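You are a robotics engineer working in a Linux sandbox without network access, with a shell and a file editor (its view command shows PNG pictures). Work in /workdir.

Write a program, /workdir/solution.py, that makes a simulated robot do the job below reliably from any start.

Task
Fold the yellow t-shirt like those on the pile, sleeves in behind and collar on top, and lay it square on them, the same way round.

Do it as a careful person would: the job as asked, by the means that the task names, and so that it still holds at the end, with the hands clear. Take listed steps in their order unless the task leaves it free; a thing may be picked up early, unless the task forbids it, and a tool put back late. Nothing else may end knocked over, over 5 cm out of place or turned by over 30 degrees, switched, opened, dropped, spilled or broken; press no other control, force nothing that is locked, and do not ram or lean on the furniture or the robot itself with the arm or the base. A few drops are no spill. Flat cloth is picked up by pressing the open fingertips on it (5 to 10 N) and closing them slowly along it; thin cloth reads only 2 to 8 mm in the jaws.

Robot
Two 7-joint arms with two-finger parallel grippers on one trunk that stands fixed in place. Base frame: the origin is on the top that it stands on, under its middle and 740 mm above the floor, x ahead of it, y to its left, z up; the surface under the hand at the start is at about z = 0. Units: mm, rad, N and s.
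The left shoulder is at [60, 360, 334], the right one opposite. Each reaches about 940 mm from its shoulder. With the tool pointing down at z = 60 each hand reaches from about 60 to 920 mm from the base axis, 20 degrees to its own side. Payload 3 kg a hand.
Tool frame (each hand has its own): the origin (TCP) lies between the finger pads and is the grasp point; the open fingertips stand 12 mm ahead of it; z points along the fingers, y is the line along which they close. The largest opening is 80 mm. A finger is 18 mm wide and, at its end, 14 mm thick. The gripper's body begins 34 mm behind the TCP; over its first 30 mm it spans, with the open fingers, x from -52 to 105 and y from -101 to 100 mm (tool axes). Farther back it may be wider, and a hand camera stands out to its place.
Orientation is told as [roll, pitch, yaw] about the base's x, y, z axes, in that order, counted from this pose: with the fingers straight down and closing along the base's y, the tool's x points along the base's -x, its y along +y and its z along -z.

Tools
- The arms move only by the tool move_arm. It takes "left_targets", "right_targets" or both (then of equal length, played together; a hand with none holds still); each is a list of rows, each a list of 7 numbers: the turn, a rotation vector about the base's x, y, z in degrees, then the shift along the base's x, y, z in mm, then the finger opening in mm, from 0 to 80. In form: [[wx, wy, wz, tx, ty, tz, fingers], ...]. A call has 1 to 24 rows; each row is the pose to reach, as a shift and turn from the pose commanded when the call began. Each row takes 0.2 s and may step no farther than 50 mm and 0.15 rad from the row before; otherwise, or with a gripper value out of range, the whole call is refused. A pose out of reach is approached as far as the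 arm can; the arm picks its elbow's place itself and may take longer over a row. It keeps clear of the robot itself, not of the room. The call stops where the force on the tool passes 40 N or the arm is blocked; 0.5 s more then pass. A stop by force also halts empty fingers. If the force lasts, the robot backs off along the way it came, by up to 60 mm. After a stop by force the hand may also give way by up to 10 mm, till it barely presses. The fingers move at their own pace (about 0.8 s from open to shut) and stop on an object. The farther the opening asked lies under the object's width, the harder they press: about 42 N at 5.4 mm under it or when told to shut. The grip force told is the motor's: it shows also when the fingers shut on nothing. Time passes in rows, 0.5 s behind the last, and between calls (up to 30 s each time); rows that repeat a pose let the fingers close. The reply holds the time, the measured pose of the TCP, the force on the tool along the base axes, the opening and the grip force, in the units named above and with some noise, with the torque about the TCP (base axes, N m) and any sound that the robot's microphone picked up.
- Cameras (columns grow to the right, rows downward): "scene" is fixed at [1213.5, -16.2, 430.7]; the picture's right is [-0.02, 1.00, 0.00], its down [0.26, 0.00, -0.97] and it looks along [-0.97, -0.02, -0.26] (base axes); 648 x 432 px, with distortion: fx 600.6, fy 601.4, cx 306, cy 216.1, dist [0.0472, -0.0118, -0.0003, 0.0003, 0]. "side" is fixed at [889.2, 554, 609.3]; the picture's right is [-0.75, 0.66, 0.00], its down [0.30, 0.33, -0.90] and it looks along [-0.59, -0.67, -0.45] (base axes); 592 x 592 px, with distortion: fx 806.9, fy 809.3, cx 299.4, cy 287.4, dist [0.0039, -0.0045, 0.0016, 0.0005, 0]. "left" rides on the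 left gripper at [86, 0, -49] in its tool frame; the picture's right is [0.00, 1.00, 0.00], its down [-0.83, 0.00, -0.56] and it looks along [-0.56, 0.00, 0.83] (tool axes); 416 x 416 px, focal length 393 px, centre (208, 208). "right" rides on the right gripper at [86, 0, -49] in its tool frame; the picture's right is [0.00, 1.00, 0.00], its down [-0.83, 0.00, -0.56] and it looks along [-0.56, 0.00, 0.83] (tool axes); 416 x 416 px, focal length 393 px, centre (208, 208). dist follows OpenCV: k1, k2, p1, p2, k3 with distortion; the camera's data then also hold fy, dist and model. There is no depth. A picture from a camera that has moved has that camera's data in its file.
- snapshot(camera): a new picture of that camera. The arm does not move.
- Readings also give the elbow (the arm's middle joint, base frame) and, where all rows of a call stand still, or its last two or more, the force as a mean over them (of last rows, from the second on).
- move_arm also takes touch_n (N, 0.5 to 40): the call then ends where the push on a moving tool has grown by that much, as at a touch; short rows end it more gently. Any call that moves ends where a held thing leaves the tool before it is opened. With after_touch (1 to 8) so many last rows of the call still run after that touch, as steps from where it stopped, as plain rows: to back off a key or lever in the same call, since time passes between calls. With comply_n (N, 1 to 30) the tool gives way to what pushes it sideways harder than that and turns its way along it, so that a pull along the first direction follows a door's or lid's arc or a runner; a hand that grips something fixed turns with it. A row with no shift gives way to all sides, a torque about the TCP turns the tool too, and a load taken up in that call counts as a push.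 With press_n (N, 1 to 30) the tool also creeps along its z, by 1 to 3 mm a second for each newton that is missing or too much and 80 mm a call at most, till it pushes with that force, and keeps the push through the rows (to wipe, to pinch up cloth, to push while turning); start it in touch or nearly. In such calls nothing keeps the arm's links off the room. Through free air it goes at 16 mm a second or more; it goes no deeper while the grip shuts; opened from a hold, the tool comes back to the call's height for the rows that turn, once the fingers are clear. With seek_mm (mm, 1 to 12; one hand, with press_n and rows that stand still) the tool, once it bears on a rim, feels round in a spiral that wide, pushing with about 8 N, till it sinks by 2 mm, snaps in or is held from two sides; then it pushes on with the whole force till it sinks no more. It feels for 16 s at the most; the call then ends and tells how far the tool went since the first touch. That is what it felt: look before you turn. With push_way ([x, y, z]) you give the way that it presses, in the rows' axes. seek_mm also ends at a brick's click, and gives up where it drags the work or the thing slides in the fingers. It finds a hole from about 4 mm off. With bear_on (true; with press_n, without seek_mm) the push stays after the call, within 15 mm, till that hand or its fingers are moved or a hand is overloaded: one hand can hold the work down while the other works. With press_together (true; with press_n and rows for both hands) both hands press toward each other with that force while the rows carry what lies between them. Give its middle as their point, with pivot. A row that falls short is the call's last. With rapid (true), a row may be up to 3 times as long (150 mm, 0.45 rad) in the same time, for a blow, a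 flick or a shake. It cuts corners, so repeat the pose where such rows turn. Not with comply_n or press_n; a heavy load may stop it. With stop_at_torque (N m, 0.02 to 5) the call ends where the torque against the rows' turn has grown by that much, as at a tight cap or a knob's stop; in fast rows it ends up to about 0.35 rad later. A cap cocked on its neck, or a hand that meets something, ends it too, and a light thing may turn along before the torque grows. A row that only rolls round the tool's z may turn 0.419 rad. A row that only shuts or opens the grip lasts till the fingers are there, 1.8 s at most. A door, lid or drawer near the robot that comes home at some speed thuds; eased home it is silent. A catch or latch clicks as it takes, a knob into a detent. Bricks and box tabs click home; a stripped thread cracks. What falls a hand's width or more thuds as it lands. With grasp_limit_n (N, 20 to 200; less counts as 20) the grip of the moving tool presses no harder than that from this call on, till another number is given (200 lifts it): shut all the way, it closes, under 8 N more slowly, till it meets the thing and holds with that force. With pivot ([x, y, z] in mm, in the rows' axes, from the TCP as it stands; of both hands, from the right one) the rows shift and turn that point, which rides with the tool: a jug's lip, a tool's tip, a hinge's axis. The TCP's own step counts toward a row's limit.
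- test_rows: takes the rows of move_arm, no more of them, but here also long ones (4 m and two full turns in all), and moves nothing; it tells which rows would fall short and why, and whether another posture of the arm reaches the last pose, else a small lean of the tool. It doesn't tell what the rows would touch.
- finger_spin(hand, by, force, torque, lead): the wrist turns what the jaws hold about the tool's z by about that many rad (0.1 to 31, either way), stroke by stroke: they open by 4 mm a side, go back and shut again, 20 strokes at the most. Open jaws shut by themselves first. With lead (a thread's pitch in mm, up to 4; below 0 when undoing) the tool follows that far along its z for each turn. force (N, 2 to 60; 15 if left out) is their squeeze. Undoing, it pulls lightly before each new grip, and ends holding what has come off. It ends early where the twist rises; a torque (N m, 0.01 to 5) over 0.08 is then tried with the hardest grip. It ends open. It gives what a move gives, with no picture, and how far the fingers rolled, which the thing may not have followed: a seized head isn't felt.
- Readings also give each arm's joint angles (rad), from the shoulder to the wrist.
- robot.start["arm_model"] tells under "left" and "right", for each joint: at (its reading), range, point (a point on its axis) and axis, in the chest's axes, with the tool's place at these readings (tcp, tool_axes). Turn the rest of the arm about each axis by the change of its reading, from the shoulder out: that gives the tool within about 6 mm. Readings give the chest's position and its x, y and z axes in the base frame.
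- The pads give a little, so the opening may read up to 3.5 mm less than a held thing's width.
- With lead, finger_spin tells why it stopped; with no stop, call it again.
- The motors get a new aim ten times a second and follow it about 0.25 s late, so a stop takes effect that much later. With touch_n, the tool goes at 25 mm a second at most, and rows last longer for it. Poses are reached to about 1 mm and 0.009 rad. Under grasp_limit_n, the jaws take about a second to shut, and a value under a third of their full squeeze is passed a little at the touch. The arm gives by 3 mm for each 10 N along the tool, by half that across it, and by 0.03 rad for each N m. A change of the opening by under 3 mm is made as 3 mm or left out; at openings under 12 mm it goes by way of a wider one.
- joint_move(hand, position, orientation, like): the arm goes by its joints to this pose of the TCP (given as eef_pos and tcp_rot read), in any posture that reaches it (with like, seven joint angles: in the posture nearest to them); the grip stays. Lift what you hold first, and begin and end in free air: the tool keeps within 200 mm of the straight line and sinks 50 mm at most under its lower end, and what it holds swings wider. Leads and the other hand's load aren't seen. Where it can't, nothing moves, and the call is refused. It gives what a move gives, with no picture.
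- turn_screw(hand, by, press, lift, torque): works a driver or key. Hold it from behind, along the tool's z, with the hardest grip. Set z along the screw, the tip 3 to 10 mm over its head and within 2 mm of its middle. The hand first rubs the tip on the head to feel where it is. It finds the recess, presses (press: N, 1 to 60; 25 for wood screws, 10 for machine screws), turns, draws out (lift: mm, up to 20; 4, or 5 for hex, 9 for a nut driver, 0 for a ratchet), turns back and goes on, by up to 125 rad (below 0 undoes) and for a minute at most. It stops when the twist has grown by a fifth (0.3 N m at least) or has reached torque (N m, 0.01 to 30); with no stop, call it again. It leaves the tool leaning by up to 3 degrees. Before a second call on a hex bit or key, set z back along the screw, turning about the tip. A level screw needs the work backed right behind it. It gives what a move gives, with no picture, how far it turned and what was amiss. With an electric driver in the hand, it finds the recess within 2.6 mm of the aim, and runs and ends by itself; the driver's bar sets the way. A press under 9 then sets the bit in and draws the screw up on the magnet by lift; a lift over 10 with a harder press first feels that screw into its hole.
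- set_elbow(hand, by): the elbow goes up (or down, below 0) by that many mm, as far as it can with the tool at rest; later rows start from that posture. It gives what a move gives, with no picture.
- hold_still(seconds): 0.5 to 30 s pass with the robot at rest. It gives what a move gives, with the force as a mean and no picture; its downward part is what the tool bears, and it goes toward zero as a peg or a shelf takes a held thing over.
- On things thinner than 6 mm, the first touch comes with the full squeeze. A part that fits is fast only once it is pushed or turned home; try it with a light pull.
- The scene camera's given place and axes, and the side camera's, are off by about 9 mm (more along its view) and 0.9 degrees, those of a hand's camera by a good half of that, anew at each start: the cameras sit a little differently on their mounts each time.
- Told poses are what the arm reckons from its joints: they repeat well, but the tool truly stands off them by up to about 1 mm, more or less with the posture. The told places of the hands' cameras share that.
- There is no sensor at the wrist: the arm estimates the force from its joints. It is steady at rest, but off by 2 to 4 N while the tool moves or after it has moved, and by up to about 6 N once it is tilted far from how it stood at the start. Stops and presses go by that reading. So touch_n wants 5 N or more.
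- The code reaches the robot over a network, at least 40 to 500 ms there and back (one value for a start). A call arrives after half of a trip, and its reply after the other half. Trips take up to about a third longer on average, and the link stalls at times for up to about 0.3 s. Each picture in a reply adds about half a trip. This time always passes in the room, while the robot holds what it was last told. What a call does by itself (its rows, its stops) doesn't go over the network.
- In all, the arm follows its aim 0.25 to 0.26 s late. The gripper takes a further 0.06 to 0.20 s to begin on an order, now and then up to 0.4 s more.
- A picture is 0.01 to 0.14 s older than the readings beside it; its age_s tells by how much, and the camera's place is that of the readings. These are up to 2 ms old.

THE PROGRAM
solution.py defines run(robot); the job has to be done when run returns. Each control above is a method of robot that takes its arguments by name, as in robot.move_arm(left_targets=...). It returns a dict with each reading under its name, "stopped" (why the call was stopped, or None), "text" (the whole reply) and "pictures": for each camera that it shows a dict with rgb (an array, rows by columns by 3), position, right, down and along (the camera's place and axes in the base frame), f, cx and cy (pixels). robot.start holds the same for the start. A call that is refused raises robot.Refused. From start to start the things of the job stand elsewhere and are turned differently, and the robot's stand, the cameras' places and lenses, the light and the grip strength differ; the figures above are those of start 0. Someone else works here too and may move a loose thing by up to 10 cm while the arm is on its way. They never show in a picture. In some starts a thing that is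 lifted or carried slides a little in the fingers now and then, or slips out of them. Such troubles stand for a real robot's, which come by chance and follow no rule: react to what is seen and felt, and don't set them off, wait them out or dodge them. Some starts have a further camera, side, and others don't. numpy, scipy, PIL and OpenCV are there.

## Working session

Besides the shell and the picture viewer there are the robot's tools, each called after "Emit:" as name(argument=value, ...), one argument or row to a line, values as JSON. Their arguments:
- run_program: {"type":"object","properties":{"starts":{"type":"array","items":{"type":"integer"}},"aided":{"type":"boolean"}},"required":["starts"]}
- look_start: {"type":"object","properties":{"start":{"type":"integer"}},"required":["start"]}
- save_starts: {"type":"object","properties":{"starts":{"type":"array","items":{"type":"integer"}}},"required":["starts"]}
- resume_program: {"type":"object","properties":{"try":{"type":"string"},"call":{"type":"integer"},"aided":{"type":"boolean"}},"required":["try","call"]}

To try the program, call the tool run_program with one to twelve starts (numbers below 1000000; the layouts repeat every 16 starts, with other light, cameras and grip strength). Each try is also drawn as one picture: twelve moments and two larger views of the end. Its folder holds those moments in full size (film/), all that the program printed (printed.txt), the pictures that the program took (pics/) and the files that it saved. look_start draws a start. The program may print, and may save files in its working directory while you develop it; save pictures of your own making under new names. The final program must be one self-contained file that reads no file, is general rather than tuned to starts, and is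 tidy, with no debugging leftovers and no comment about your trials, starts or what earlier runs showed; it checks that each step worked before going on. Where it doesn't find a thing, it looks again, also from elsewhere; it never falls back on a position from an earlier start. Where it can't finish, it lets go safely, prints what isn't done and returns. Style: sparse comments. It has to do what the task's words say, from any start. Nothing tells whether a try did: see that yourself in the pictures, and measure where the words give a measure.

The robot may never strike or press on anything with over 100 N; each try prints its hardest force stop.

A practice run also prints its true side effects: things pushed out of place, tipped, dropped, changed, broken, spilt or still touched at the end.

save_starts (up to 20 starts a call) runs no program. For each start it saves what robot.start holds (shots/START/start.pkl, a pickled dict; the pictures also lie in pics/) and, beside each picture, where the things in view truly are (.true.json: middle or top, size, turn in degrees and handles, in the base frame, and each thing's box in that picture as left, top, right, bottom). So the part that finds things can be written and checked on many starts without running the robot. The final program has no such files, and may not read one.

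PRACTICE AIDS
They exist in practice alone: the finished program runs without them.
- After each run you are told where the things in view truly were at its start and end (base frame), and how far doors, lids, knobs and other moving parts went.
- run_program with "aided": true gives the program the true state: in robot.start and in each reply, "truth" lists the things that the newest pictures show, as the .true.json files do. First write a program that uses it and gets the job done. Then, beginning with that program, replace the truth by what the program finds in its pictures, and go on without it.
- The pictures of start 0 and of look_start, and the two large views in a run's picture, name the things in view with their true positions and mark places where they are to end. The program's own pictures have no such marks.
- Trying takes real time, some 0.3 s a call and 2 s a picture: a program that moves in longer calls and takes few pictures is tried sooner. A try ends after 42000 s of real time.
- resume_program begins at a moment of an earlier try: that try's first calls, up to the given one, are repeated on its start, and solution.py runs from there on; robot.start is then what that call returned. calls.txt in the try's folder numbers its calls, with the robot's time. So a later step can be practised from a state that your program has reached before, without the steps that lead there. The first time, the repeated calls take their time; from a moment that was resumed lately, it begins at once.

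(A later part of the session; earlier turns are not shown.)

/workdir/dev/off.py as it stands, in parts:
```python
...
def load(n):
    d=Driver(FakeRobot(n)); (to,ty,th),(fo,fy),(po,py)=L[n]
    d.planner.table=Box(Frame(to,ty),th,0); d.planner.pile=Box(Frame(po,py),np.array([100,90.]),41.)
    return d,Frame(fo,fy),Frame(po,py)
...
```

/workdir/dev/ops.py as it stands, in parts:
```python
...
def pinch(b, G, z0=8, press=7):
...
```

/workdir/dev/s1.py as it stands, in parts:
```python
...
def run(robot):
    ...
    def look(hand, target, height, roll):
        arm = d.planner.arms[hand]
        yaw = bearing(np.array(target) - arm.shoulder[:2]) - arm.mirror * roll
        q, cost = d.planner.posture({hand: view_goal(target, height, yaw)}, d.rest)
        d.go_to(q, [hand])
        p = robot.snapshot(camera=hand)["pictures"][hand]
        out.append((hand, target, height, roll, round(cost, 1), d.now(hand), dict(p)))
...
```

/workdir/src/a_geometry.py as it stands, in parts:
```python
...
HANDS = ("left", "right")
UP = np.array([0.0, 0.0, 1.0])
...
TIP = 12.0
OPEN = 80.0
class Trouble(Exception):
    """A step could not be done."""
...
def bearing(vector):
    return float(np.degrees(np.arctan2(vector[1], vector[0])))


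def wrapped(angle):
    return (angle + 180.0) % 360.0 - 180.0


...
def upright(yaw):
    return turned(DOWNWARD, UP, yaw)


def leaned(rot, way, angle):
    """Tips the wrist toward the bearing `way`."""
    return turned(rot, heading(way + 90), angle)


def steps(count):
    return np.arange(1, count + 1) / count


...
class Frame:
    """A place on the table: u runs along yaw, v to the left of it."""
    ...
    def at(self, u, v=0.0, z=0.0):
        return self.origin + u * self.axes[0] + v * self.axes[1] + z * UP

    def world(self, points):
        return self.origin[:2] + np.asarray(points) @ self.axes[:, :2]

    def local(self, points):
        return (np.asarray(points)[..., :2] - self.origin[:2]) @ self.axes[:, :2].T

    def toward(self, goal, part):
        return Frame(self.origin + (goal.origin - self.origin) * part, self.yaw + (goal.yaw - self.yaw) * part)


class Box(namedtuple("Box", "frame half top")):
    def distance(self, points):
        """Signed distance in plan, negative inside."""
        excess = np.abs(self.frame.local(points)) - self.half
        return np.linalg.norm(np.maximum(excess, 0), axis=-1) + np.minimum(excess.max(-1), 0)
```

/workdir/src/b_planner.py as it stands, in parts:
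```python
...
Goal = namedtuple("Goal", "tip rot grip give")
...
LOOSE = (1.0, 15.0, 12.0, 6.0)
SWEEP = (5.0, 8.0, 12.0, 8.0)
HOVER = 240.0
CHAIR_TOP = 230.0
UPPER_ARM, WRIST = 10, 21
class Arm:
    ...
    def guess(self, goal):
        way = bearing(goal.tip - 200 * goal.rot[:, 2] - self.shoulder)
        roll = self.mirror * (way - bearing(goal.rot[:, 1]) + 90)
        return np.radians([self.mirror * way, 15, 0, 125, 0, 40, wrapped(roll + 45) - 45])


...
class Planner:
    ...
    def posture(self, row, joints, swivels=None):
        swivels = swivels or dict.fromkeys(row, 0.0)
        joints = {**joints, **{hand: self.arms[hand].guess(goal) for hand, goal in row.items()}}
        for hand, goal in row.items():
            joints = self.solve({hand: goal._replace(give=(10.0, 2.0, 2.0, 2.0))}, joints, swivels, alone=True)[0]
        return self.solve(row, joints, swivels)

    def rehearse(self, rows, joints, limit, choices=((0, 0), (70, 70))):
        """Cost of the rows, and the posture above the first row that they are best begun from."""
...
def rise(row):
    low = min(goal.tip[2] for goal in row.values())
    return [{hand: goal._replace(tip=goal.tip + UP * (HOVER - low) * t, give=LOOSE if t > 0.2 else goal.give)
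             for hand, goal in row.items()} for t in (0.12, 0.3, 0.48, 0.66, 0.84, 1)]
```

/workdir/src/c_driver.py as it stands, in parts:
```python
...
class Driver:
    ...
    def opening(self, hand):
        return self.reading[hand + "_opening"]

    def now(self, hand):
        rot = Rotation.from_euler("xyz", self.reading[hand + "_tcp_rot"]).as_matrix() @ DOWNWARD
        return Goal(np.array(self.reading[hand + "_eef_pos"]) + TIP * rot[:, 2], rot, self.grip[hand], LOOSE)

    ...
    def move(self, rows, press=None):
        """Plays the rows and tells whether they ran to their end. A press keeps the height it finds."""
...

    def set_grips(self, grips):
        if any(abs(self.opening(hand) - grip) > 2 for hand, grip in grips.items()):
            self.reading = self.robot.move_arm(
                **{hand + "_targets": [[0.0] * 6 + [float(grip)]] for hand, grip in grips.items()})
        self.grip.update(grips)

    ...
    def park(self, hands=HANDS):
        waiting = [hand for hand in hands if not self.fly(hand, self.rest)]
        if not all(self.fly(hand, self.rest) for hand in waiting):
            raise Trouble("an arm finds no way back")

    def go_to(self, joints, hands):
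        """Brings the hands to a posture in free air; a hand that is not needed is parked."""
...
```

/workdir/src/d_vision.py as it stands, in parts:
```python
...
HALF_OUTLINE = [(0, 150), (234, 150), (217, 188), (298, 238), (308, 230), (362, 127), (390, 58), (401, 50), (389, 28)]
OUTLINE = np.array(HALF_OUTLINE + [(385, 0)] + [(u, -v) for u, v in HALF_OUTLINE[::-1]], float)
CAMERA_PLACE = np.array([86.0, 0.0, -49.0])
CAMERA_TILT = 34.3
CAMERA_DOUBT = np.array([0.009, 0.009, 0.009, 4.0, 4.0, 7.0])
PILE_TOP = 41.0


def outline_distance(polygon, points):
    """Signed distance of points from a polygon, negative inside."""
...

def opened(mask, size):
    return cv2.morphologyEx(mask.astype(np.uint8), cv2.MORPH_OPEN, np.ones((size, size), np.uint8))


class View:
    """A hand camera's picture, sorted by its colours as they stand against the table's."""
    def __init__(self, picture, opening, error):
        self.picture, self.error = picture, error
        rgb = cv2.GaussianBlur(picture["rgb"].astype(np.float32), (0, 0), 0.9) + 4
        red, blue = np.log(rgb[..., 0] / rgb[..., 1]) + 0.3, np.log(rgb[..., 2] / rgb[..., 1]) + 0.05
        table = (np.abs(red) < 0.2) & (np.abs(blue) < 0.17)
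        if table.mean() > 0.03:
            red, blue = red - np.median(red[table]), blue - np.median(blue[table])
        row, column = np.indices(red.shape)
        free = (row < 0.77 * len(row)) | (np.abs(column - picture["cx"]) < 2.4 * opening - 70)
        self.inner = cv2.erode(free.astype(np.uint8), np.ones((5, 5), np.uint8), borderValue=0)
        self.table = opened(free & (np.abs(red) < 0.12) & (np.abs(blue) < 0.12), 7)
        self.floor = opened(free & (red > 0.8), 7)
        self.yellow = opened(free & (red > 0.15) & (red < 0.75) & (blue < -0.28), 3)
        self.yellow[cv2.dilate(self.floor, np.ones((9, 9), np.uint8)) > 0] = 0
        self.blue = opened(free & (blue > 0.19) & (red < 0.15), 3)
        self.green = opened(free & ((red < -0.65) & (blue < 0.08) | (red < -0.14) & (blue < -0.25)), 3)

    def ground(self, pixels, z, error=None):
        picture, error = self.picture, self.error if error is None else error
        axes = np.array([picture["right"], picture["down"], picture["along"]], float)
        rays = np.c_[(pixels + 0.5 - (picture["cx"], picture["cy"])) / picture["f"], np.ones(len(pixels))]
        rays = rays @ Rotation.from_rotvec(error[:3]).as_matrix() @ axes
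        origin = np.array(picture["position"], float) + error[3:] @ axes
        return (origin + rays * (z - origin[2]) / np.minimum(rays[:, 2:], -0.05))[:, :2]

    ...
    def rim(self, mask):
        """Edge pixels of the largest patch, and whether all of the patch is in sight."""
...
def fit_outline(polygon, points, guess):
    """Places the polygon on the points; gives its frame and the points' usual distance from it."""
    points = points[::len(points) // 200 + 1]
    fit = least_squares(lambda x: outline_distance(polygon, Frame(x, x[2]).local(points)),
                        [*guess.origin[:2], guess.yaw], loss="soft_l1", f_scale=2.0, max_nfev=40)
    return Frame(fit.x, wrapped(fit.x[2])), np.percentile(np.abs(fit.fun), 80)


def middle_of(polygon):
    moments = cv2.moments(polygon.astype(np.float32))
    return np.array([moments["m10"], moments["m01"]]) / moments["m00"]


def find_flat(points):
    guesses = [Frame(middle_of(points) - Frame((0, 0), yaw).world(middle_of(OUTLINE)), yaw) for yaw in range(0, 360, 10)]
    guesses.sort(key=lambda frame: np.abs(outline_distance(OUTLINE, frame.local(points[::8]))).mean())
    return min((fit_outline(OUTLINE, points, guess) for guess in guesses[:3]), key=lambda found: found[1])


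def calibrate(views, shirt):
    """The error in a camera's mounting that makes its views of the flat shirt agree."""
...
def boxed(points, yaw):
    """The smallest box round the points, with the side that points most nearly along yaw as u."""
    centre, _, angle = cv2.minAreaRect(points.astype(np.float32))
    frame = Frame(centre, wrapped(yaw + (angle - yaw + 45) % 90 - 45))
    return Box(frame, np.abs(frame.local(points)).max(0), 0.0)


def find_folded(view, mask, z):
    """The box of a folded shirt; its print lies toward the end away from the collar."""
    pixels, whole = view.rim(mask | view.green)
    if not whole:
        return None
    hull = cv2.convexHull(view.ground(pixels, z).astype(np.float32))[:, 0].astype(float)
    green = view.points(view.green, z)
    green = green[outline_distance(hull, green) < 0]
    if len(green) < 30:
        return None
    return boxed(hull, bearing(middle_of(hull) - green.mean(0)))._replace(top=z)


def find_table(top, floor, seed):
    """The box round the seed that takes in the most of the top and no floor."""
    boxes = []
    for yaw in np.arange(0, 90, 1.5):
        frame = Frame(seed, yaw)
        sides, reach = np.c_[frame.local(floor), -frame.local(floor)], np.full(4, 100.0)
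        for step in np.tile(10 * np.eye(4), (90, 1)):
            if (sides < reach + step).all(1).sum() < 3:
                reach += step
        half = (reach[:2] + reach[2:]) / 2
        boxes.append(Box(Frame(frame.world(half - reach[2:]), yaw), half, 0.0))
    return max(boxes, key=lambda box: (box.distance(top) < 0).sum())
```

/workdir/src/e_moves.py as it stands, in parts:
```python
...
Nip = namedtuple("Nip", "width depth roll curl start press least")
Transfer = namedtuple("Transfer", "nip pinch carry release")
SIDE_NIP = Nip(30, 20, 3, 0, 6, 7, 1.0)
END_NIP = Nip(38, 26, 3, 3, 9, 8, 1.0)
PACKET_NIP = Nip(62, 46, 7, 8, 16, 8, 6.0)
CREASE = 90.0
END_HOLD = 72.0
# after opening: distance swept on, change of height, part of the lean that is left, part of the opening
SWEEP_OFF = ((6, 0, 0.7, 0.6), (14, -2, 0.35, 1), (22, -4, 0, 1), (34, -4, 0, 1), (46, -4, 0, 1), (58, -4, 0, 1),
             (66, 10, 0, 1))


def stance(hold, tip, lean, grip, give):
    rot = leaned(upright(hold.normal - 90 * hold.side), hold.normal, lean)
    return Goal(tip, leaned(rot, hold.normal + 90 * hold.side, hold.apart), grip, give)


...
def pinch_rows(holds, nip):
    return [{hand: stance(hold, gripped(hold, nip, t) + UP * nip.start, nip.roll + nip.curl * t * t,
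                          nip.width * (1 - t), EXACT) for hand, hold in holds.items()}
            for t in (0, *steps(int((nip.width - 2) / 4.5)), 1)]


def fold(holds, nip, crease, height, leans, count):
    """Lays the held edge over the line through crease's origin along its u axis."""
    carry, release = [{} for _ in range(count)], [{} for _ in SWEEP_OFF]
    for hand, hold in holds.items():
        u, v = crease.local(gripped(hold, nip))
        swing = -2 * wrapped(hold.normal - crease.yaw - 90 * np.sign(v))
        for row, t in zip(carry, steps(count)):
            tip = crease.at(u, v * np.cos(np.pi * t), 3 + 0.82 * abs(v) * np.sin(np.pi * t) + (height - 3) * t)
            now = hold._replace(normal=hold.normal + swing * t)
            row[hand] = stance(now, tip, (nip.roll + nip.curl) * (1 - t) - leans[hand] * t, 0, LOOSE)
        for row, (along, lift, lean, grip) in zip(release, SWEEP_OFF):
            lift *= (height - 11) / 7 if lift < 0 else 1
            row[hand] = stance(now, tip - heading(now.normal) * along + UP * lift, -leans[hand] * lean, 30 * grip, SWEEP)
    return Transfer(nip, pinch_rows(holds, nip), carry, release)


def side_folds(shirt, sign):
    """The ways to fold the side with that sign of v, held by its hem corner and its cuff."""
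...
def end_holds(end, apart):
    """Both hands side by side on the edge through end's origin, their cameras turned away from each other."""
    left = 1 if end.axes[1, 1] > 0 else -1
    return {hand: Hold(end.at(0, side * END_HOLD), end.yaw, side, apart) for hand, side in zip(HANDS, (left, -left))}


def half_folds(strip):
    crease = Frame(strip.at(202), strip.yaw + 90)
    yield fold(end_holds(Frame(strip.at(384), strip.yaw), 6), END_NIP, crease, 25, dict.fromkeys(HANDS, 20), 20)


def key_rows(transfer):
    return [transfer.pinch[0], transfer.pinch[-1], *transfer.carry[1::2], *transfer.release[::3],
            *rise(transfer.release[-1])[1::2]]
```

View /workdir/view/a.png

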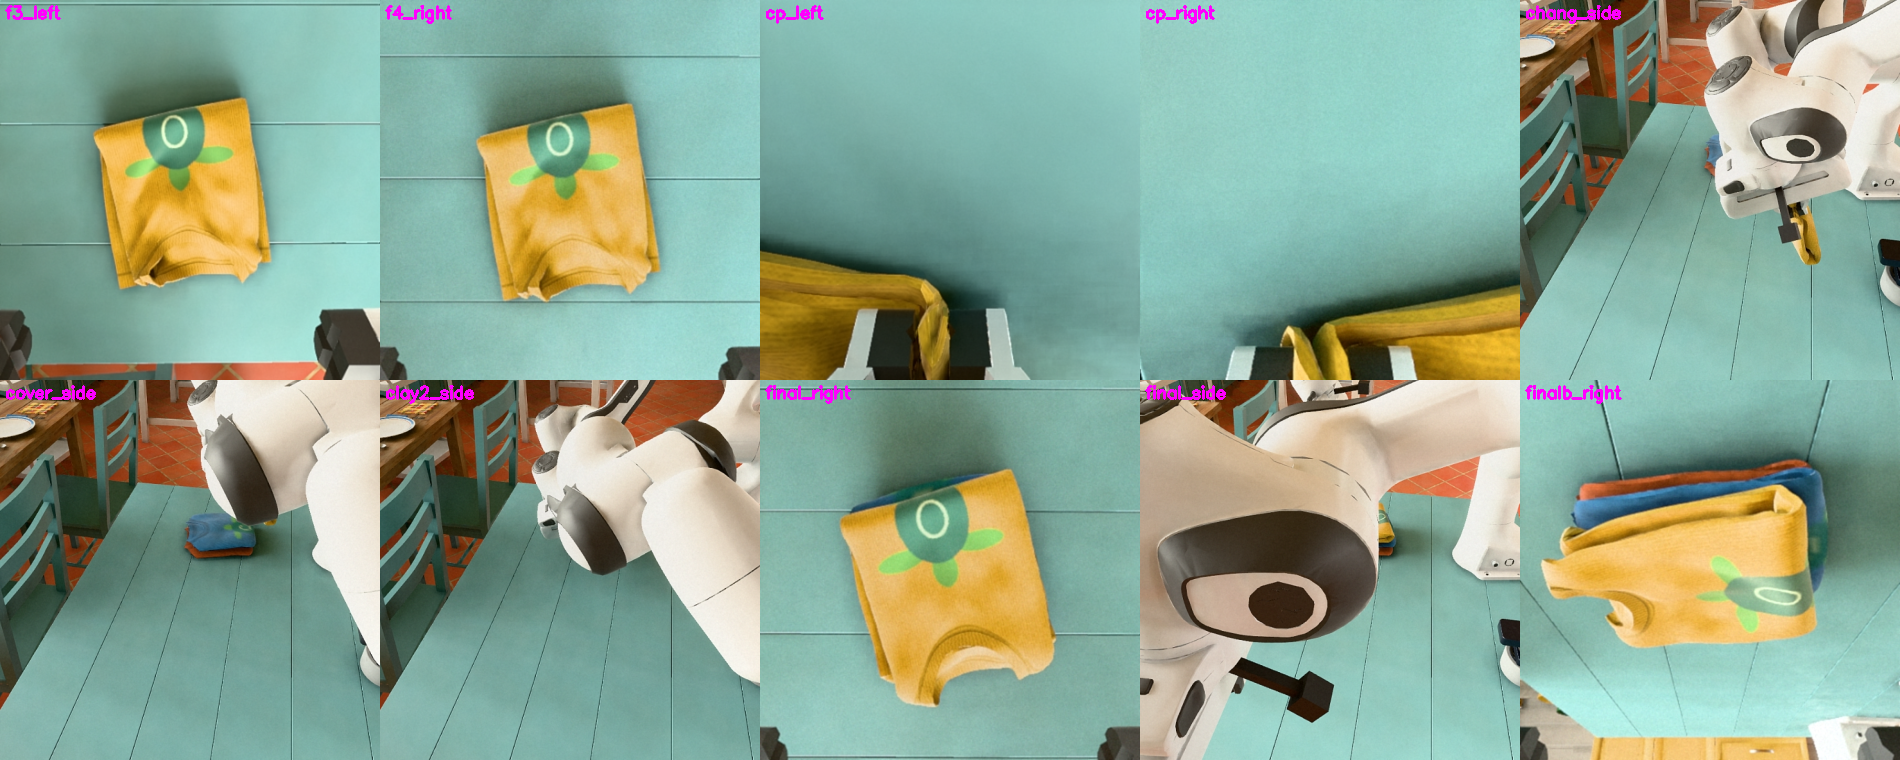

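```bash
cd /workdir && python3 - <<'E'
p='src/a_geometry.py'; s=open(p).read()
s=s.replace('''    def toward(self, goal, part):''','''    def moved(self, u, v=0.0):
        return Frame(self.at(u, v), self.yaw)

    def toward(self, goal, part):''')
open(p,'w').write(s)

p='src/b_planner.py'; s=open(p).read()
s=s.replace('''SWEEP = (5.0, 8.0, 12.0, 8.0)
''','''SWEEP = (5.0, 8.0, 12.0, 8.0)
LEVEL = (2.0, 0.5, 5.0, 3.0)
''')
open(p,'w').write(s)

p='src/c_driver.py'; s=open(p).read()
s=s.replace('''    def set_grips(self, grips):''','''    def bear_down(self, row, press):
        """Comes down from above the row and presses until the fingers sink no more."""
        if not self.move([*rise(row)[-2::-1], row]):
            return False
        for _ in range(5):
            before = [self.now(hand).tip[2] for hand in row]
            if not self.move([row] * 3, press):
                return False
            if max(z - self.now(hand).tip[2] for z, hand in zip(before, row)) < 0.8:
                return True
        return False

    def lift(self, hands):
        """Straight up from wherever the hands are."""
        low = {hand: self.now(hand) for hand in hands if self.now(hand).tip[2] < HOVER - 20}
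        if low and not self.move(rise(low)):
            raise Trouble("an arm is blocked")

    def set_grips(self, grips):''')
open(p,'w').write(s)

p='src/d_vision.py'; s=open(p).read()
i=s.index('def find_folded'); j=s.index('def find_table')
s=s[:i]+'''def hull_of(points):
    return cv2.convexHull(points.astype(np.float32))[:, 0].astype(float)


def folded_box(view, points, z):
    """The box of a folded shirt, u toward its collar: its print lies toward the other end."""
    hull = hull_of(points)
    green = view.points(view.green, z)
    green = green[outline_distance(hull, green) < 0]
    if len(green) < 30:
        raise Trouble("the front of a folded shirt does not show")
    return boxed(hull, bearing(middle_of(hull) - green.mean(0)))._replace(top=z)


'''+s[j:]
s=s.replace('''        self.blue = opened(free & (blue > 0.19) & (red < 0.15), 3)
        self.green = opened(free & ((red < -0.65) & (blue < 0.08) | (red < -0.14) & (blue < -0.25)), 3)
''','''        self.green = opened(free & ((red < -0.65) & (blue < 0.08) | (red < -0.14) & (blue < -0.25)), 3)
        self.blue = opened(free & (blue > 0.19) & (red < 0.15), 3)
''')
s=s.replace('''def opened(mask, size):''','''def along_outline(polygon, count=10):
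    return np.vstack([polygon + (np.roll(polygon, -1, axis=0) - polygon) * t for t in steps(count)])


def opened(mask, size):''')
s=s.replace('''PILE_TOP = 41.0
''','''PILE_TOP = 41.0
PILE_HALF = np.array([100.0, 90.0])
CORNERS = np.array([(1, 1), (1, -1), (-1, -1), (-1, 1)])
''')
open(p,'w').write(s)

p='src/e_moves.py'; s=open(p).read()
i=s.index('def half_folds')
s=s[:i]+'''def half_folds(strip):
    crease = Frame(strip.at(HALF_CREASE), strip.yaw + 90)
    yield fold(end_holds(strip.moved(384), 6), END_NIP, crease, 25, dict.fromkeys(HANDS, 20), 20)


def carries(packet, length, pile):
    """Hangs the packet by its collar end, sets its fold down on the pile and lays the rest forward."""
    nip, holds = PACKET_NIP, end_holds(packet.moved(length / 2), 6)
    hang = length - nip.depth

    def pair(frame, z, lean, grip=0.0, give=LOOSE):
        return {hand: stance(hold._replace(normal=frame.yaw), frame.at(0, hold.side * END_HOLD, z), lean, grip, give)
                for hand, hold in holds.items()}

    def bow(t, straight):
        return straight * t + (1 - straight) * np.array([np.sin(t * np.pi / 2), 1 - np.cos(t * np.pi / 2)])

    top, start = PILE_TOP + hang + 28, packet.moved(hang - length / 2)
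    carry = []
    for t in steps(12):
        up, back = bow(t - np.sin(2 * np.pi * t) / 12, 0.7)
        carry.append(pair(start.moved(-0.9 * hang * back), 8 + (top - 8) * up, (nip.roll + nip.curl) * (1 - t) + 25 * t))
    start, over = start.moved(-0.9 * hang), Frame(pile.at(TOUCH_DOWN), packet.yaw + wrapped(pile.yaw - packet.yaw))
    carry += [pair(start.toward(over, t - np.sin(2 * np.pi * t) / 8), top, 25 + 5 * t) for t in (*steps(22), 1, 1)]
    lay = [pair(over, top - 14, 30), pair(over, top - 28, 30)]
    for t in steps(13):
        ahead, down = bow(t, 0.5)
        end = over.moved((hang - LAY_SLACK) * ahead)
        lay.append(pair(end, PILE_TOP + hang + (18 - hang) * down, 30 - 10 * t))
    release = [pair(end.moved(along), PILE_TOP + 18 + lift, lean, grip, SWEEP) for along, lift, lean, grip in STROKE_OFF]
    yield Transfer(nip, pinch_rows(holds, nip), carry, lay, release)


def key_rows(transfer):
    return [transfer.pinch[0], transfer.pinch[-1], *transfer.carry[1::2], *transfer.lay[::2], *transfer.release[::3],
            *rise(transfer.release[-1])[1::2]]


def slides(arms, start, goal, spots, z):
    """The ways to slide the cloth from start to goal under open fingers that press on these spots."""
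    count = int(max(abs(goal.yaw - start.yaw) / 7, np.linalg.norm(goal.origin - start.origin) / 18)) + 1
    frames, middle = [start.toward(goal, t) for t in (0, *steps(count))], start.toward(goal, 0.5)
    for hands in itertools.permutations(HANDS, len(spots)):
        for rolls in itertools.product((-45, 20, -110), repeat=len(spots)):
            yaws = [bearing(middle.at(*spot) - arms[hand].shoulder) - arms[hand].mirror * roll - middle.yaw
                    for hand, spot, roll in zip(hands, spots, rolls)]
            yield [{hand: Goal(frame.at(*spot, z), upright(frame.yaw + yaw), OPEN, LEVEL)
                    for hand, spot, yaw in zip(hands, spots, yaws)} for frame in frames]


def folded_outline(signs):
    """The shirt's outline with those sides folded in."""
    halves = {sign: [(0, EDGE), (377, EDGE), *HALF_OUTLINE[6:]] if sign in signs else HALF_OUTLINE for sign in (1, -1)}
    return np.array(halves[1] + [(385, 0)] + [(u, -v) for u, v in halves[-1][::-1]], float)
'''
s=s.replace('"nip pinch carry release"','"nip pinch carry lay release"').replace("carry, release)\n\n\ndef side","carry, [], release)\n\n\ndef side")
s=s.replace('''END_HOLD = 72.0
''','''EDGE = 90.0
HALF_CREASE = 203.0
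END_HOLD = 72.0
TOUCH_DOWN = -95.0
LAY_SLACK = 14.0
''')
s=s.replace('''             (66, 10, 0, 1))
''','''             (66, 10, 0, 1))
STROKE_OFF = ((7, 2, 16, 22), (15, 3, 10, 38), (24, 3, 5, 38), (38, 2, 5, 38), (52, 2, 5, 38), (66, 2, 5, 38),
              (80, 2, 5, 38), (92, 6, 5, 38), (96, 20, 5, 38))
''')
open(p,'w').write(s)
E
cat > src/f_job.py <<'E'


# The job

SURVEY = (("left", (440, 400), 720), ("left", (430, 0), 620), ("right", (440, -400), 720), ("right", (430, 0), 620))
TRIES = 4


class Job:
    def __init__(self, robot):
        self.robot = robot
        self.driver = Driver(robot)
        self.planner = self.driver.planner
        self.errors = {hand: np.zeros(6) for hand in HANDS}
        self.views = []

    def picture(self, hand):
        return View(self.robot.snapshot(camera=hand)["pictures"][hand], self.driver.opening(hand), self.errors[hand])

    def look(self, target, height, hand=None, rolls=(-45, -100, 20, -150)):
        """A picture from straight above the target."""
        hand = hand or HANDS[int(target[1] < 0)]
        arm, found = self.planner.arms[hand], []
        for roll in rolls:
            yaw = bearing(np.subtract(target[:2], arm.shoulder[:2])) - arm.mirror * roll
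            rot = leaned(upright(yaw), yaw, CAMERA_TILT)
            tip = np.array([*target[:2], height]) - rot @ (CAMERA_PLACE - UP * TIP)
            found.append(self.planner.posture({hand: Goal(tip, rot, OPEN, (15.0, 3.0, 3.0, 10.0))}, self.driver.rest))
            if found[-1][1] < 2:
                break
        self.driver.go_to(min(found, key=lambda item: item[1])[0], [hand])
        self.driver.set_grips({hand: OPEN})
        self.views.append(self.picture(hand))
        return self.views[-1]

    def search(self, colour, views=None):
        views = views or [self.look(target, height, hand) for hand, target, height in SURVEY]
        seen = max((view.points(opened(getattr(view, colour), 9), 10, 2) for view in views), key=len)
        return np.median(seen, axis=0) if len(seen) > 100 else None

    def find(self, colour, near, height, z):
        """A view that shows the whole of a thing, and the points of its edge."""
        for attempt in range(6):
            near = self.search(colour) if near is None else near
            if near is None:
                continue
            view = self.look(near, min(height + 40 * attempt, 700), rolls=np.roll((-45, -100, 20, -150), -attempt))
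            pixels, whole = view.rim(getattr(view, colour))
            points = view.ground(pixels, z)
            if whole:
                return view, points
            near = (points.min(0) + points.max(0)) / 2 if len(points) > 60 and attempt != 2 else None
        raise Trouble(f"the {colour} shirt is not to be seen")

    def find_pile(self, near):
        box = folded_box(*self.find("blue", near, 450, PILE_TOP - 8), PILE_TOP - 8)
        self.planner.pile = Box(box.frame, PILE_HALF, PILE_TOP)
        return box.frame

    def get_bearings(self):
        """Finds the shirt, the pile and the table's edges, and calibrates the hand cameras on the shirt."""
        self.driver.park()
        survey = [self.look(target, height, hand) for hand, target, height in SURVEY]
        near = self.search("yellow", survey)
        for _ in range(TRIES):
            shirt, misfit = find_flat(self.find("yellow", near, 600, 2)[1])
            near = shirt.at(215)
            for hand in HANDS:
                views = [self.look(near, height, hand, rolls) for height, rolls in (
                    (600, (-140, -160)), (540, (-45, -70)), (600, (50, 25)))]
                self.errors[hand][:], misfit = calibrate(views, shirt)
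                if misfit > 3:
                    self.errors[hand][:] = 0
                    break
            else:
                break
        else:
            raise Trouble("the yellow shirt does not lie spread out")
        pile = self.find_pile(self.search("blue", survey))
        top, floor = (np.vstack([view.points(getattr(view, kind), 0, 8) for view in self.views])
                      for kind in ("table", "floor"))
        floor = floor[(np.linalg.norm(pile.local(floor), axis=1) > 170) & (np.linalg.norm(floor, axis=1) > 100)]
        self.planner.table = find_table(top, floor, near)
        return shirt

    def locate(self, shape, guess):
        """Where the shirt lies, and how far its outline strays from the shape at the worst."""
        points = self.find("yellow", guess.at(210), 580, 4)[1]
        guesses = (guess, Frame(guess.origin[:2] + middle_of(points) - guess.world(middle_of(shape)), guess.yaw))
        shirt = min((fit_outline(shape, points, frame) for frame in guesses), key=lambda found: found[1])[0]
        return shirt, np.abs(outline_distance(shape, shirt.local(points))).max()

    def locate_packet(self, near, z):
        view, points = self.find("yellow", near, 420, z)
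        return folded_box(view, points, z)

    def in_place(self, hands, colour, polygon, z):
        """Whether what the hands see of a thing still lies within its outline."""
        views = [self.picture(hand) for hand in hands]
        points = np.vstack([view.points(opened(getattr(view, colour), 7), z, 4) for view in views])
        points = points[outline_distance(polygon, points) < 150]
        return len(points) < 50 or (outline_distance(polygon, points) > 15).mean() < 0.03

    def best_way(self, ways, keys=key_rows, limit=60.0):
        """Cost, way and the posture to begin it from, for the way that the arms manage best."""
        best = np.inf, None, None
        for way in ways:
            cost, above = self.planner.rehearse(keys(way), self.driver.rest, min(limit, best[0]))
            if cost < best[0]:
                best = cost, way, above
            if cost < 1:
                break
        return best

    def room(self, outline, frame):
        """How much room the cloth has to spare there."""
        points = frame.world(outline)
        bases = [np.linalg.norm(points - arm.shoulder[:2], axis=1) - 150 for arm in self.planner.arms.values()]
        return np.min([-self.planner.table.distance(points) - 20, self.planner.pile.distance(points) - 20,
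                       np.linalg.norm(points, axis=1) - 90, *bases])

    def station(self, shape, here, places, tasks, spots, z, good):
        """The cheapest of the places from which the tasks can be done, as the slide that leads there."""
        outline, limit, best = along_outline(shape, 6), 80.0, None
        least = min(self.room(outline, here), 0) - 2
        for effort, place in sorted(places, key=lambda item: item[0]):
            if effort >= limit - good:
                break
            if place is not here and min(self.room(outline, here.toward(place, t)) for t in steps(12)) < least:
                continue
            cost, slide = 0.0, (0.0, None, None)
            for ways in tasks(place):
                if cost < np.inf:
                    cost = max(cost, self.best_way(ways, limit=limit - effort)[0])
            if cost < np.inf and place is not here:
                slide = self.best_way(slides(self.planner.arms, here, place, spots(place), z),
                                      lambda rows: [*rows[::3], rows[-1], *rise(rows[-1])[1::2]], limit - effort)
            if max(cost, slide[0]) + effort < limit:
                limit, best = max(cost, slide[0]) + effort, (place, *slide[1:])
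        if best is None:
            raise Trouble("the arms find no place to work on the shirt")
        return best

    def slide(self, rows, above, polygon, z):
        driver, hands = self.driver, list(rows[0])
        driver.go_to(above, hands)
        driver.set_grips(dict.fromkeys(hands, OPEN))
        if self.in_place(hands, "yellow", polygon, z) and driver.bear_down(rows[0], 7):
            driver.move([*rows[1:], rows[-1]], 7)
        driver.lift(hands)

    def holding(self, least):
        return all(self.driver.opening(hand) > least for hand in HANDS)

    def perform(self, ways, polygon, z):
        """Pinches the cloth, moves it and lets go. Where that fails it is put back."""
        driver, (_, way, above) = self.driver, self.best_way(ways, limit=100.0)
        if way is None:
            return False
        nip, pile = way.nip, self.planner.pile
        driver.go_to(above, HANDS)
        driver.set_grips(dict.fromkeys(HANDS, nip.width))
        if not self.in_place(HANDS, "yellow", polygon, z):
            return False
        done = driver.bear_down(way.pinch[0], nip.press) and driver.move(way.pinch[1:], nip.press)
        done = done and self.holding(nip.least)
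        if done:
            done = driver.move(way.carry) and self.holding(1.0)
            if done and way.lay:
                done = self.in_place(HANDS, "blue", pile.frame.world(CORNERS * pile.half), pile.top - 5)
            if not done:
                tip = driver.now("left").tip
                reached = np.argmin([np.linalg.norm(row["left"].tip - tip) for row in way.carry])
                driver.move([*way.carry[reached::-1], way.pinch[-1]])
        if done:
            done = driver.move(way.lay + way.release)
        else:
            driver.move(way.pinch[::-2] + way.pinch[:1])
        driver.set_grips({hand: max(driver.grip[hand], 30) for hand in HANDS})
        driver.lift(HANDS)
        return done

    def bring(self, shape, shirt, tasks, spots, z):
        """Slides the unfolded or half-folded shirt until the tasks can be done where it lies."""
        for attempt in range(3):
            here = shirt.moved(200)
            places = [(0.0, here)]
            for x, y, turn in itertools.product(range(-150, 151, 30), range(-150, 151, 50), (0, 12, -12, 25, -25)):
                effort = 3 + 4 * attempt + np.hypot(x, y) / 35 + abs(turn) / 8
                places.append((effort, Frame(here.origin + (x, y, 0), here.yaw + turn)))
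            place, rows, above = self.station(shape - (200, 0), here, places, lambda place: tasks(place.moved(-200)),
                                              lambda place: spots(here.local(place.origin)), z, 2)
            if rows is None:
                break
            self.slide(rows, above, shirt.world(shape), z)
            shirt, stray = self.locate(shape, place.moved(-200))
            if stray > 30:
                raise Trouble("the shirt has rucked up")
        return shirt

    def fold_sides(self, shirt):
        def leading(way):
            return sorted(((120, 125), (120, -125), (-150, 100), (-150, -100)), key=lambda spot: -way @ spot)[:2]

        folded = []
        shirt = self.locate(OUTLINE, shirt)[0]
        for _ in range(2 + TRIES):
            signs, shape = [sign for sign in (1, -1) if sign not in folded], folded_outline(folded)
            if not folded:
                shirt = self.bring(shape, shirt, lambda place: [side_folds(place, sign) for sign in signs], leading, 6)
            self.perform(side_folds(shirt, signs[0]), shirt.world(shape), 4)
            points = self.find("yellow", shirt.at(210), 580, 4)[1]
            (shirt, stray), folded = min(((match(folded_outline(sides), points, shirt), sides)
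                                          for sides in (folded, folded + signs[:1])), key=lambda item: item[0][1])
            if stray > 30:
                break
            if len(folded) == 2:
                return shirt
        raise Trouble("the sides are not folded in")

    def fold_in_half(self, strip):
        shape = folded_outline((1, -1))
        for _ in range(TRIES):
            strip = self.bring(shape, strip, lambda place: [half_folds(place)], lambda way: ((140, 0), (-150, 0)), 9)
            self.perform(half_folds(strip), strip.world(shape), 6)
            view, points = self.find("yellow", strip.at(150), 500, 10)
            if np.ptp(strip.local(points)[:, 0]) < 250:
                return folded_box(view, points, 10)
            strip, stray = match(shape, points, strip)
            if stray > 30:
                break
        raise Trouble("the shirt is not folded in half")

    def lay_on_pile(self, packet):
        for attempt in range(2 + TRIES):
            pile = self.find_pile(self.planner.pile.frame.origin)
            packet = self.locate_packet(packet.frame.origin, 10)
            here, length, shape = packet.frame, 2 * packet.half[0], CORNERS * packet.half
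            places = [(abs(wrapped(here.yaw - pile.yaw)) / 15, here)]
            for x, y, turn in itertools.product((340, 400, 460), (-140, -70, 0, 70, 140), (0, 20, -20, 40, -40)):
                effort = 3 + 3 * attempt + abs(turn) / 15 + np.linalg.norm(pile.local((x, y))) / 200
                places.append((effort, Frame((x, y), here.yaw + wrapped(pile.yaw + turn - here.yaw))))
            place, rows, above = self.station(shape, here, places, lambda place: [carries(place, length, pile)],
                                              lambda place: ((0, 0),), 16, 4)
            if rows:
                self.slide(rows, above, here.world(shape), 10)
                packet = packet._replace(frame=place)
            elif self.perform(carries(here, length, pile), here.world(shape), 10):
                return
        raise Trouble("the shirt is not on the pile")

    def square_up(self):
        pile = self.planner.pile
        self.locate_packet(pile.frame.origin, pile.top + 8)

    def withdraw(self):
        self.driver.set_grips({hand: max(self.driver.grip[hand], 30) for hand in HANDS})
        self.driver.lift(HANDS)
        self.driver.park()


def run(robot):
    job = Job(robot)
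    try:
        try:
            job.lay_on_pile(job.fold_in_half(job.fold_sides(job.get_bearings())))
            job.square_up()
        finally:
            job.withdraw()
    except (Trouble, robot.Refused) as trouble:
        print("Not finished:", trouble)
E
python3 - <<'E'
p='/workdir/src/f_job.py'; s=open(p).read()
i=s.index('    def locate(self, shape'); j=s.index('    def locate_packet')
s=s[:i]+'''    def locate(self, shape, guess):
        return match(shape, self.find("yellow", guess.at(210), 580, 4)[1], guess)

'''+s[j:]
open(p,'w').write(s)
p='/workdir/src/d_vision.py'; s=open(p).read()
s=s.replace('''def find_flat(points):''','''def match(shape, points, guess):
    """Where the shirt lies, and how far its edge strays from the shape at the worst."""
    guesses = (guess, Frame(guess.origin[:2] + middle_of(points) - guess.world(middle_of(shape)), guess.yaw))
    shirt = min((fit_outline(shape, points, frame) for frame in guesses), key=lambda found: found[1])[0]
    return shirt, np.abs(outline_distance(shape, shirt.local(points))).max()


def find_flat(points):''')
open(p,'w').write(s)
E
cat > dev/p4.py <<'E'
exec(open('/workdir/dev/off.py').read())
from multiprocessing import Pool
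class Stop(Exception): pass
def f(n):
    d,F,P=load(n); j=Job(d.robot); j.planner.table,j.planner.pile=d.planner.table,d.planner.pile
    out=[f"{n}: ({F.at(200)[0]:.0f},{F.at(200)[1]:.0f}) {F.yaw:.0f}"]; t=[time.process_time()]
    st=j.station
    def station(shape,here,places,tasks,spots,z,good):
        r=st(shape,here,places,tasks,spots,z,good); pl=r[0]
        out.append(f"[{'stay' if r[1] is None else (np.round((pl.origin-here.origin)[:2]),round(pl.yaw-here.yaw),''.join(h[0] for h in r[1][0]))} c{[round(float(j.best_way(w,limit=100)[0]),1) for w in tasks(pl)]} {time.process_time()-t[0]:.0f}s]"); t[0]=time.process_time()
        j.goal=pl
        return r
    j.station=station; j.slide=lambda *a:None; j.locate=lambda shape,g:(g,0)
    try:
        def leading(way): return sorted(((120, 125), (120, -125), (-150, 100), (-150, -100)), key=lambda spot: -way @ spot)[:2]
        F=j.bring(OUTLINE,F,lambda p:[side_folds(p,s) for s in (1,-1)],leading,6)
        F=j.bring(folded_outline((1,-1)),F,lambda p:[half_folds(p)],lambda way: ((140, 0), (-150, 0)), 9)
        j.goal=Frame(F.at(102),F.yaw+180)
        j.find_pile=lambda near:P; j.locate_packet=lambda near,z:Box(j.goal,np.array([102,90.]),10); j.perform=lambda *a:True
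        j.lay_on_pile(j.locate_packet(0,0))
        out.append(f"end {np.round(j.goal.origin[:2])} {wrapped(j.goal.yaw):.0f}")
    except Trouble as e: out.append(str(e))
    print(*out,flush=True)
with Pool(2) as p: p.map(f,[int(a) for a in sys.argv[1:]] or range(16),1)
E
time OMP_NUM_THREADS=1 timeout 560 python3 dev/p4.py 6 0 11 3
```

```text
6: (423,17) 13 [stay c[0.2, 0.9] 3s] [stay c[4.0] 1s] [(array([  73., -135.]), -180, 'l') c[0.9] 1s] [stay c[0.9] 1s] end [ 400. -140.] 13
0: (299,-42) 53 [(array([120.,   0.]), 0, 'rl') c[0.6, 1.0] 60s] [stay c[0.6, 1.0] 8s] [(array([-30., -50.]), 12, 'lr') c[2.4] 8s] [stay c[2.4] 1s] [(array([112.,  41.]), 125, 'l') c[3.2] 1s] [stay c[3.2] 1s] end [ 460. -140.] 10
11: (291,-38) 8 [(array([60., 50.]), 0, 'lr') c[1.6, 1.2] 29s] [stay c[1.6, 1.2] 9s] [(array([-30.,   0.]), 0, 'lr') c[15.9] 21s] [stay c[15.9] 14s] [(array([ 116., -139.]), -160, 'l') c[1.7] 1s] [stay c[1.7] 1s] end [ 340. -140.] 28
3: (284,3) -173 [stay c[0.7, 0.7] 6s] [(array([90.,  0.]), 0, 'rl') c[1.9] 12s] [stay c[1.9] 1s] [(array([-131.,   55.]), 150, 'l') c[4.0] 1s] [stay c[4.0] 1s] end [340.  70.] 157
real	1m43.983s
user	3m4.059s
sys	0m0.119s
```

```bash
cd /workdir && ls src dev data | head -60 && python3 - <<'E'
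p='/workdir/src/f_job.py'; s=open(p).read()
s=s.replace("def bring(self, shape, shirt, tasks, spots, z):","def bring(self, shape, shirt, tasks, spots, z, turns, turn_effort):")
s=s.replace("range(-150, 151, 50), (0, 12, -12, 25, -25)):","range(-150, 151, 50), turns):")
s=s.replace("+ abs(turn) / 8\n","+ abs(turn) * turn_effort\n")
s=s.replace("for sign in signs], leading, 6)","for sign in signs], leading, 6, (0, 12, -12, 25, -25), 0.12)")
s=s.replace("((140, 0), (-150, 0)), 9)","((140, 0), (-150, 0)), 9, range(-75, 76, 15), 0.04)")
open(p,'w').write(s)
p='/workdir/dev/p4.py'; s=open(p).read()
s=s.replace("leading,6)","leading,6,(0, 12, -12, 25, -25), 0.12)").replace("(-150, 0)), 9)","(-150, 0)), 9, range(-75, 76, 15), 0.04)")
open(p,'w').write(s)
E
time OMP_NUM_THREADS=1 timeout 570 python3 dev/p4.py 11 12 2 15 8 9 10 1 4 5 7 13 14
```

```text
data:
layouts.pkl
v0.pkl
v1.pkl
v10.pkl
v11.pkl
v12.pkl
v13.pkl
v14.pkl
v15.pkl
v2.pkl
v3.pkl
v4.pkl
v5.pkl
v6.pkl
v7.pkl
v8.pkl
v9.pkl

dev:
arm.py
body.py
e1.py
e2.py
e3.py
e4.py
e5.py
e6.py
e7.py
e8.py
geo.py
kin.py
lib0.py
off.py
ops.py
p1.py
p2.py
p3.py
p4.py
s1.py
t1.py
t2.py
t3.py
t4.py
t5.py
t6.py
t7.py
t8.py
v1.py

src:
a_geometry.py
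b_planner.py
c_driver.py
d_vision.py
e_moves.py
f_job.py
11: (291,-38) 8 [(array([60., 50.]), 0, 'lr') c[1.6, 1.2] 35s] [stay c[1.6, 1.2] 11s] [(array([0., 0.]), 60, 'lr') c[1.6] 12s] [stay c[1.6] 1s] [(array([ 25., -62.]), 140, 'l') c[1.7] 1s] [stay c[1.7] 1s] end [ 340. -140.] 28
12: (289,-43) 15 [(array([ 60., -50.]), 0, 'rl') c[1.4, 2.1] 38s] [stay c[1.4, 2.1] 8s] [(array([30.,  0.]), 60, 'rl') c[2.2] 46s] [stay c[2.2] 2s] [(array([47., 47.]), 138, 'l') c[4.1] 3s] [stay c[4.1] 1s] end [ 400. -140.] 33
2: (270,-56) 64 [(array([120.,  50.]), -25, 'rl') c[1.6, 0.8] 86s] [stay c[1.6, 0.8] 8s] [(array([-30., -50.]), 30, 'lr') c[1.5] 16s] [stay c[1.5] 2s] [(array([16.,  7.]), 179, 'l') c[2.4] 2s] [stay c[2.4] 2s] end [ 340. -140.] 68
15: (320,-104) 27 [(array([60., 50.]), 0, 'lr') c[1.0, 1.6] 32s] [stay c[1.0, 1.6] 7s] [(array([0., 0.]), 30, 'lr') c[1.7] 6s] [stay c[1.7] 1s] [(array([ 13., 136.]), 163, 'l') c[13.9] 41s] [stay c[13.9] 11s] end [340.   0.] 40
9: (324,-54) 163 [stay c[0.3, 0.8] 8s] [(array([60.,  0.]), 0, 'lr') c[2.5] 13s] [stay c[2.5] 1s] [(array([-18.,  83.]), -170, 'l') c[4.2] 3s] [stay c[4.2] 1s] end [460.   0.] 173
8: (270,-51) 164 [(array([30.,  0.]), 0, 'lr') c[0.7, 0.9] 13s] [stay c[0.7, 0.9] 10s] [(array([90.,  0.]), 0, 'lr') c[2.3] 16s] [stay c[2.3] 1s] [(array([-24.,  78.]), -170, 'l') c[6.5] 19s] [stay c[6.5] 2s] end [460.   0.] 174
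1: (390,-105) -14 [stay c[0.2, 1.1] 4s] [(array([0., 0.]), -30, 'lr') c[2.5] 3s] [stay c[2.5] 1s] [(array([  21., -103.]), -136, 'l') c[3.6] 1s] [stay c[3.6] 1s] end [ 340. -140.] 0
4: (404,-54) 15 [stay c[0.6, 0.9] 1s] [(array([0., 0.]), 45, 'lr') c[1.7] 8s] [stay c[1.7] 1s] [(array([-16.,  -1.]), 152, 'l') c[4.0] 1s] [stay c[4.0] 1s] end [ 340. -140.] 32
10: (364,-86) 30 [(array([30.,  0.]), 0, 'rl') c[2.1, 2.1] 13s] [stay c[2.1, 2.1] 8s] [(array([0., 0.]), 30, 'rl') c[1.8] 10s] [stay c[1.8] 1s] the arms find no place to work on the shirt
5: (418,-42) 9 [stay c[0.6, 0.7] 1s] [stay c[2.6] 1s] the arms find no place to work on the shirt
7: (345,19) 4 [stay c[1.8, 1.3] 11s] [(array([60.,  0.]), 0, 'lr') c[1.8] 7s] [stay c[1.8] 1s] [(array([  32., -152.]), -162, 'l') c[1.0] 1s] [stay c[1.0] 1s] end [ 340. -140.] 22
14: (374,-2) -18 [stay c[0.9, 1.6] 10s] [(array([30.,  0.]), 15, 'lr') c[1.7] 6s] [stay c[1.7] 1s] [(array([  34., -143.]), -153, 'l') c[0.6] 1s] [stay c[0.6] 1s] end [ 340. -140.] 24
13: (361,44) 14 [stay c[1.7, 0.7] 7s] [(array([60.,  0.]), 0, 'lr') c[1.7] 8s] [stay c[1.7] 1s] [(array([  14., -160.]), 131, 'l') c[29.6] 40s] [stay c[29.6] 32s] end [ 340. -140.] -35
real	6m52.708s
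user	12m0.022s
sys	0m35.822s
```

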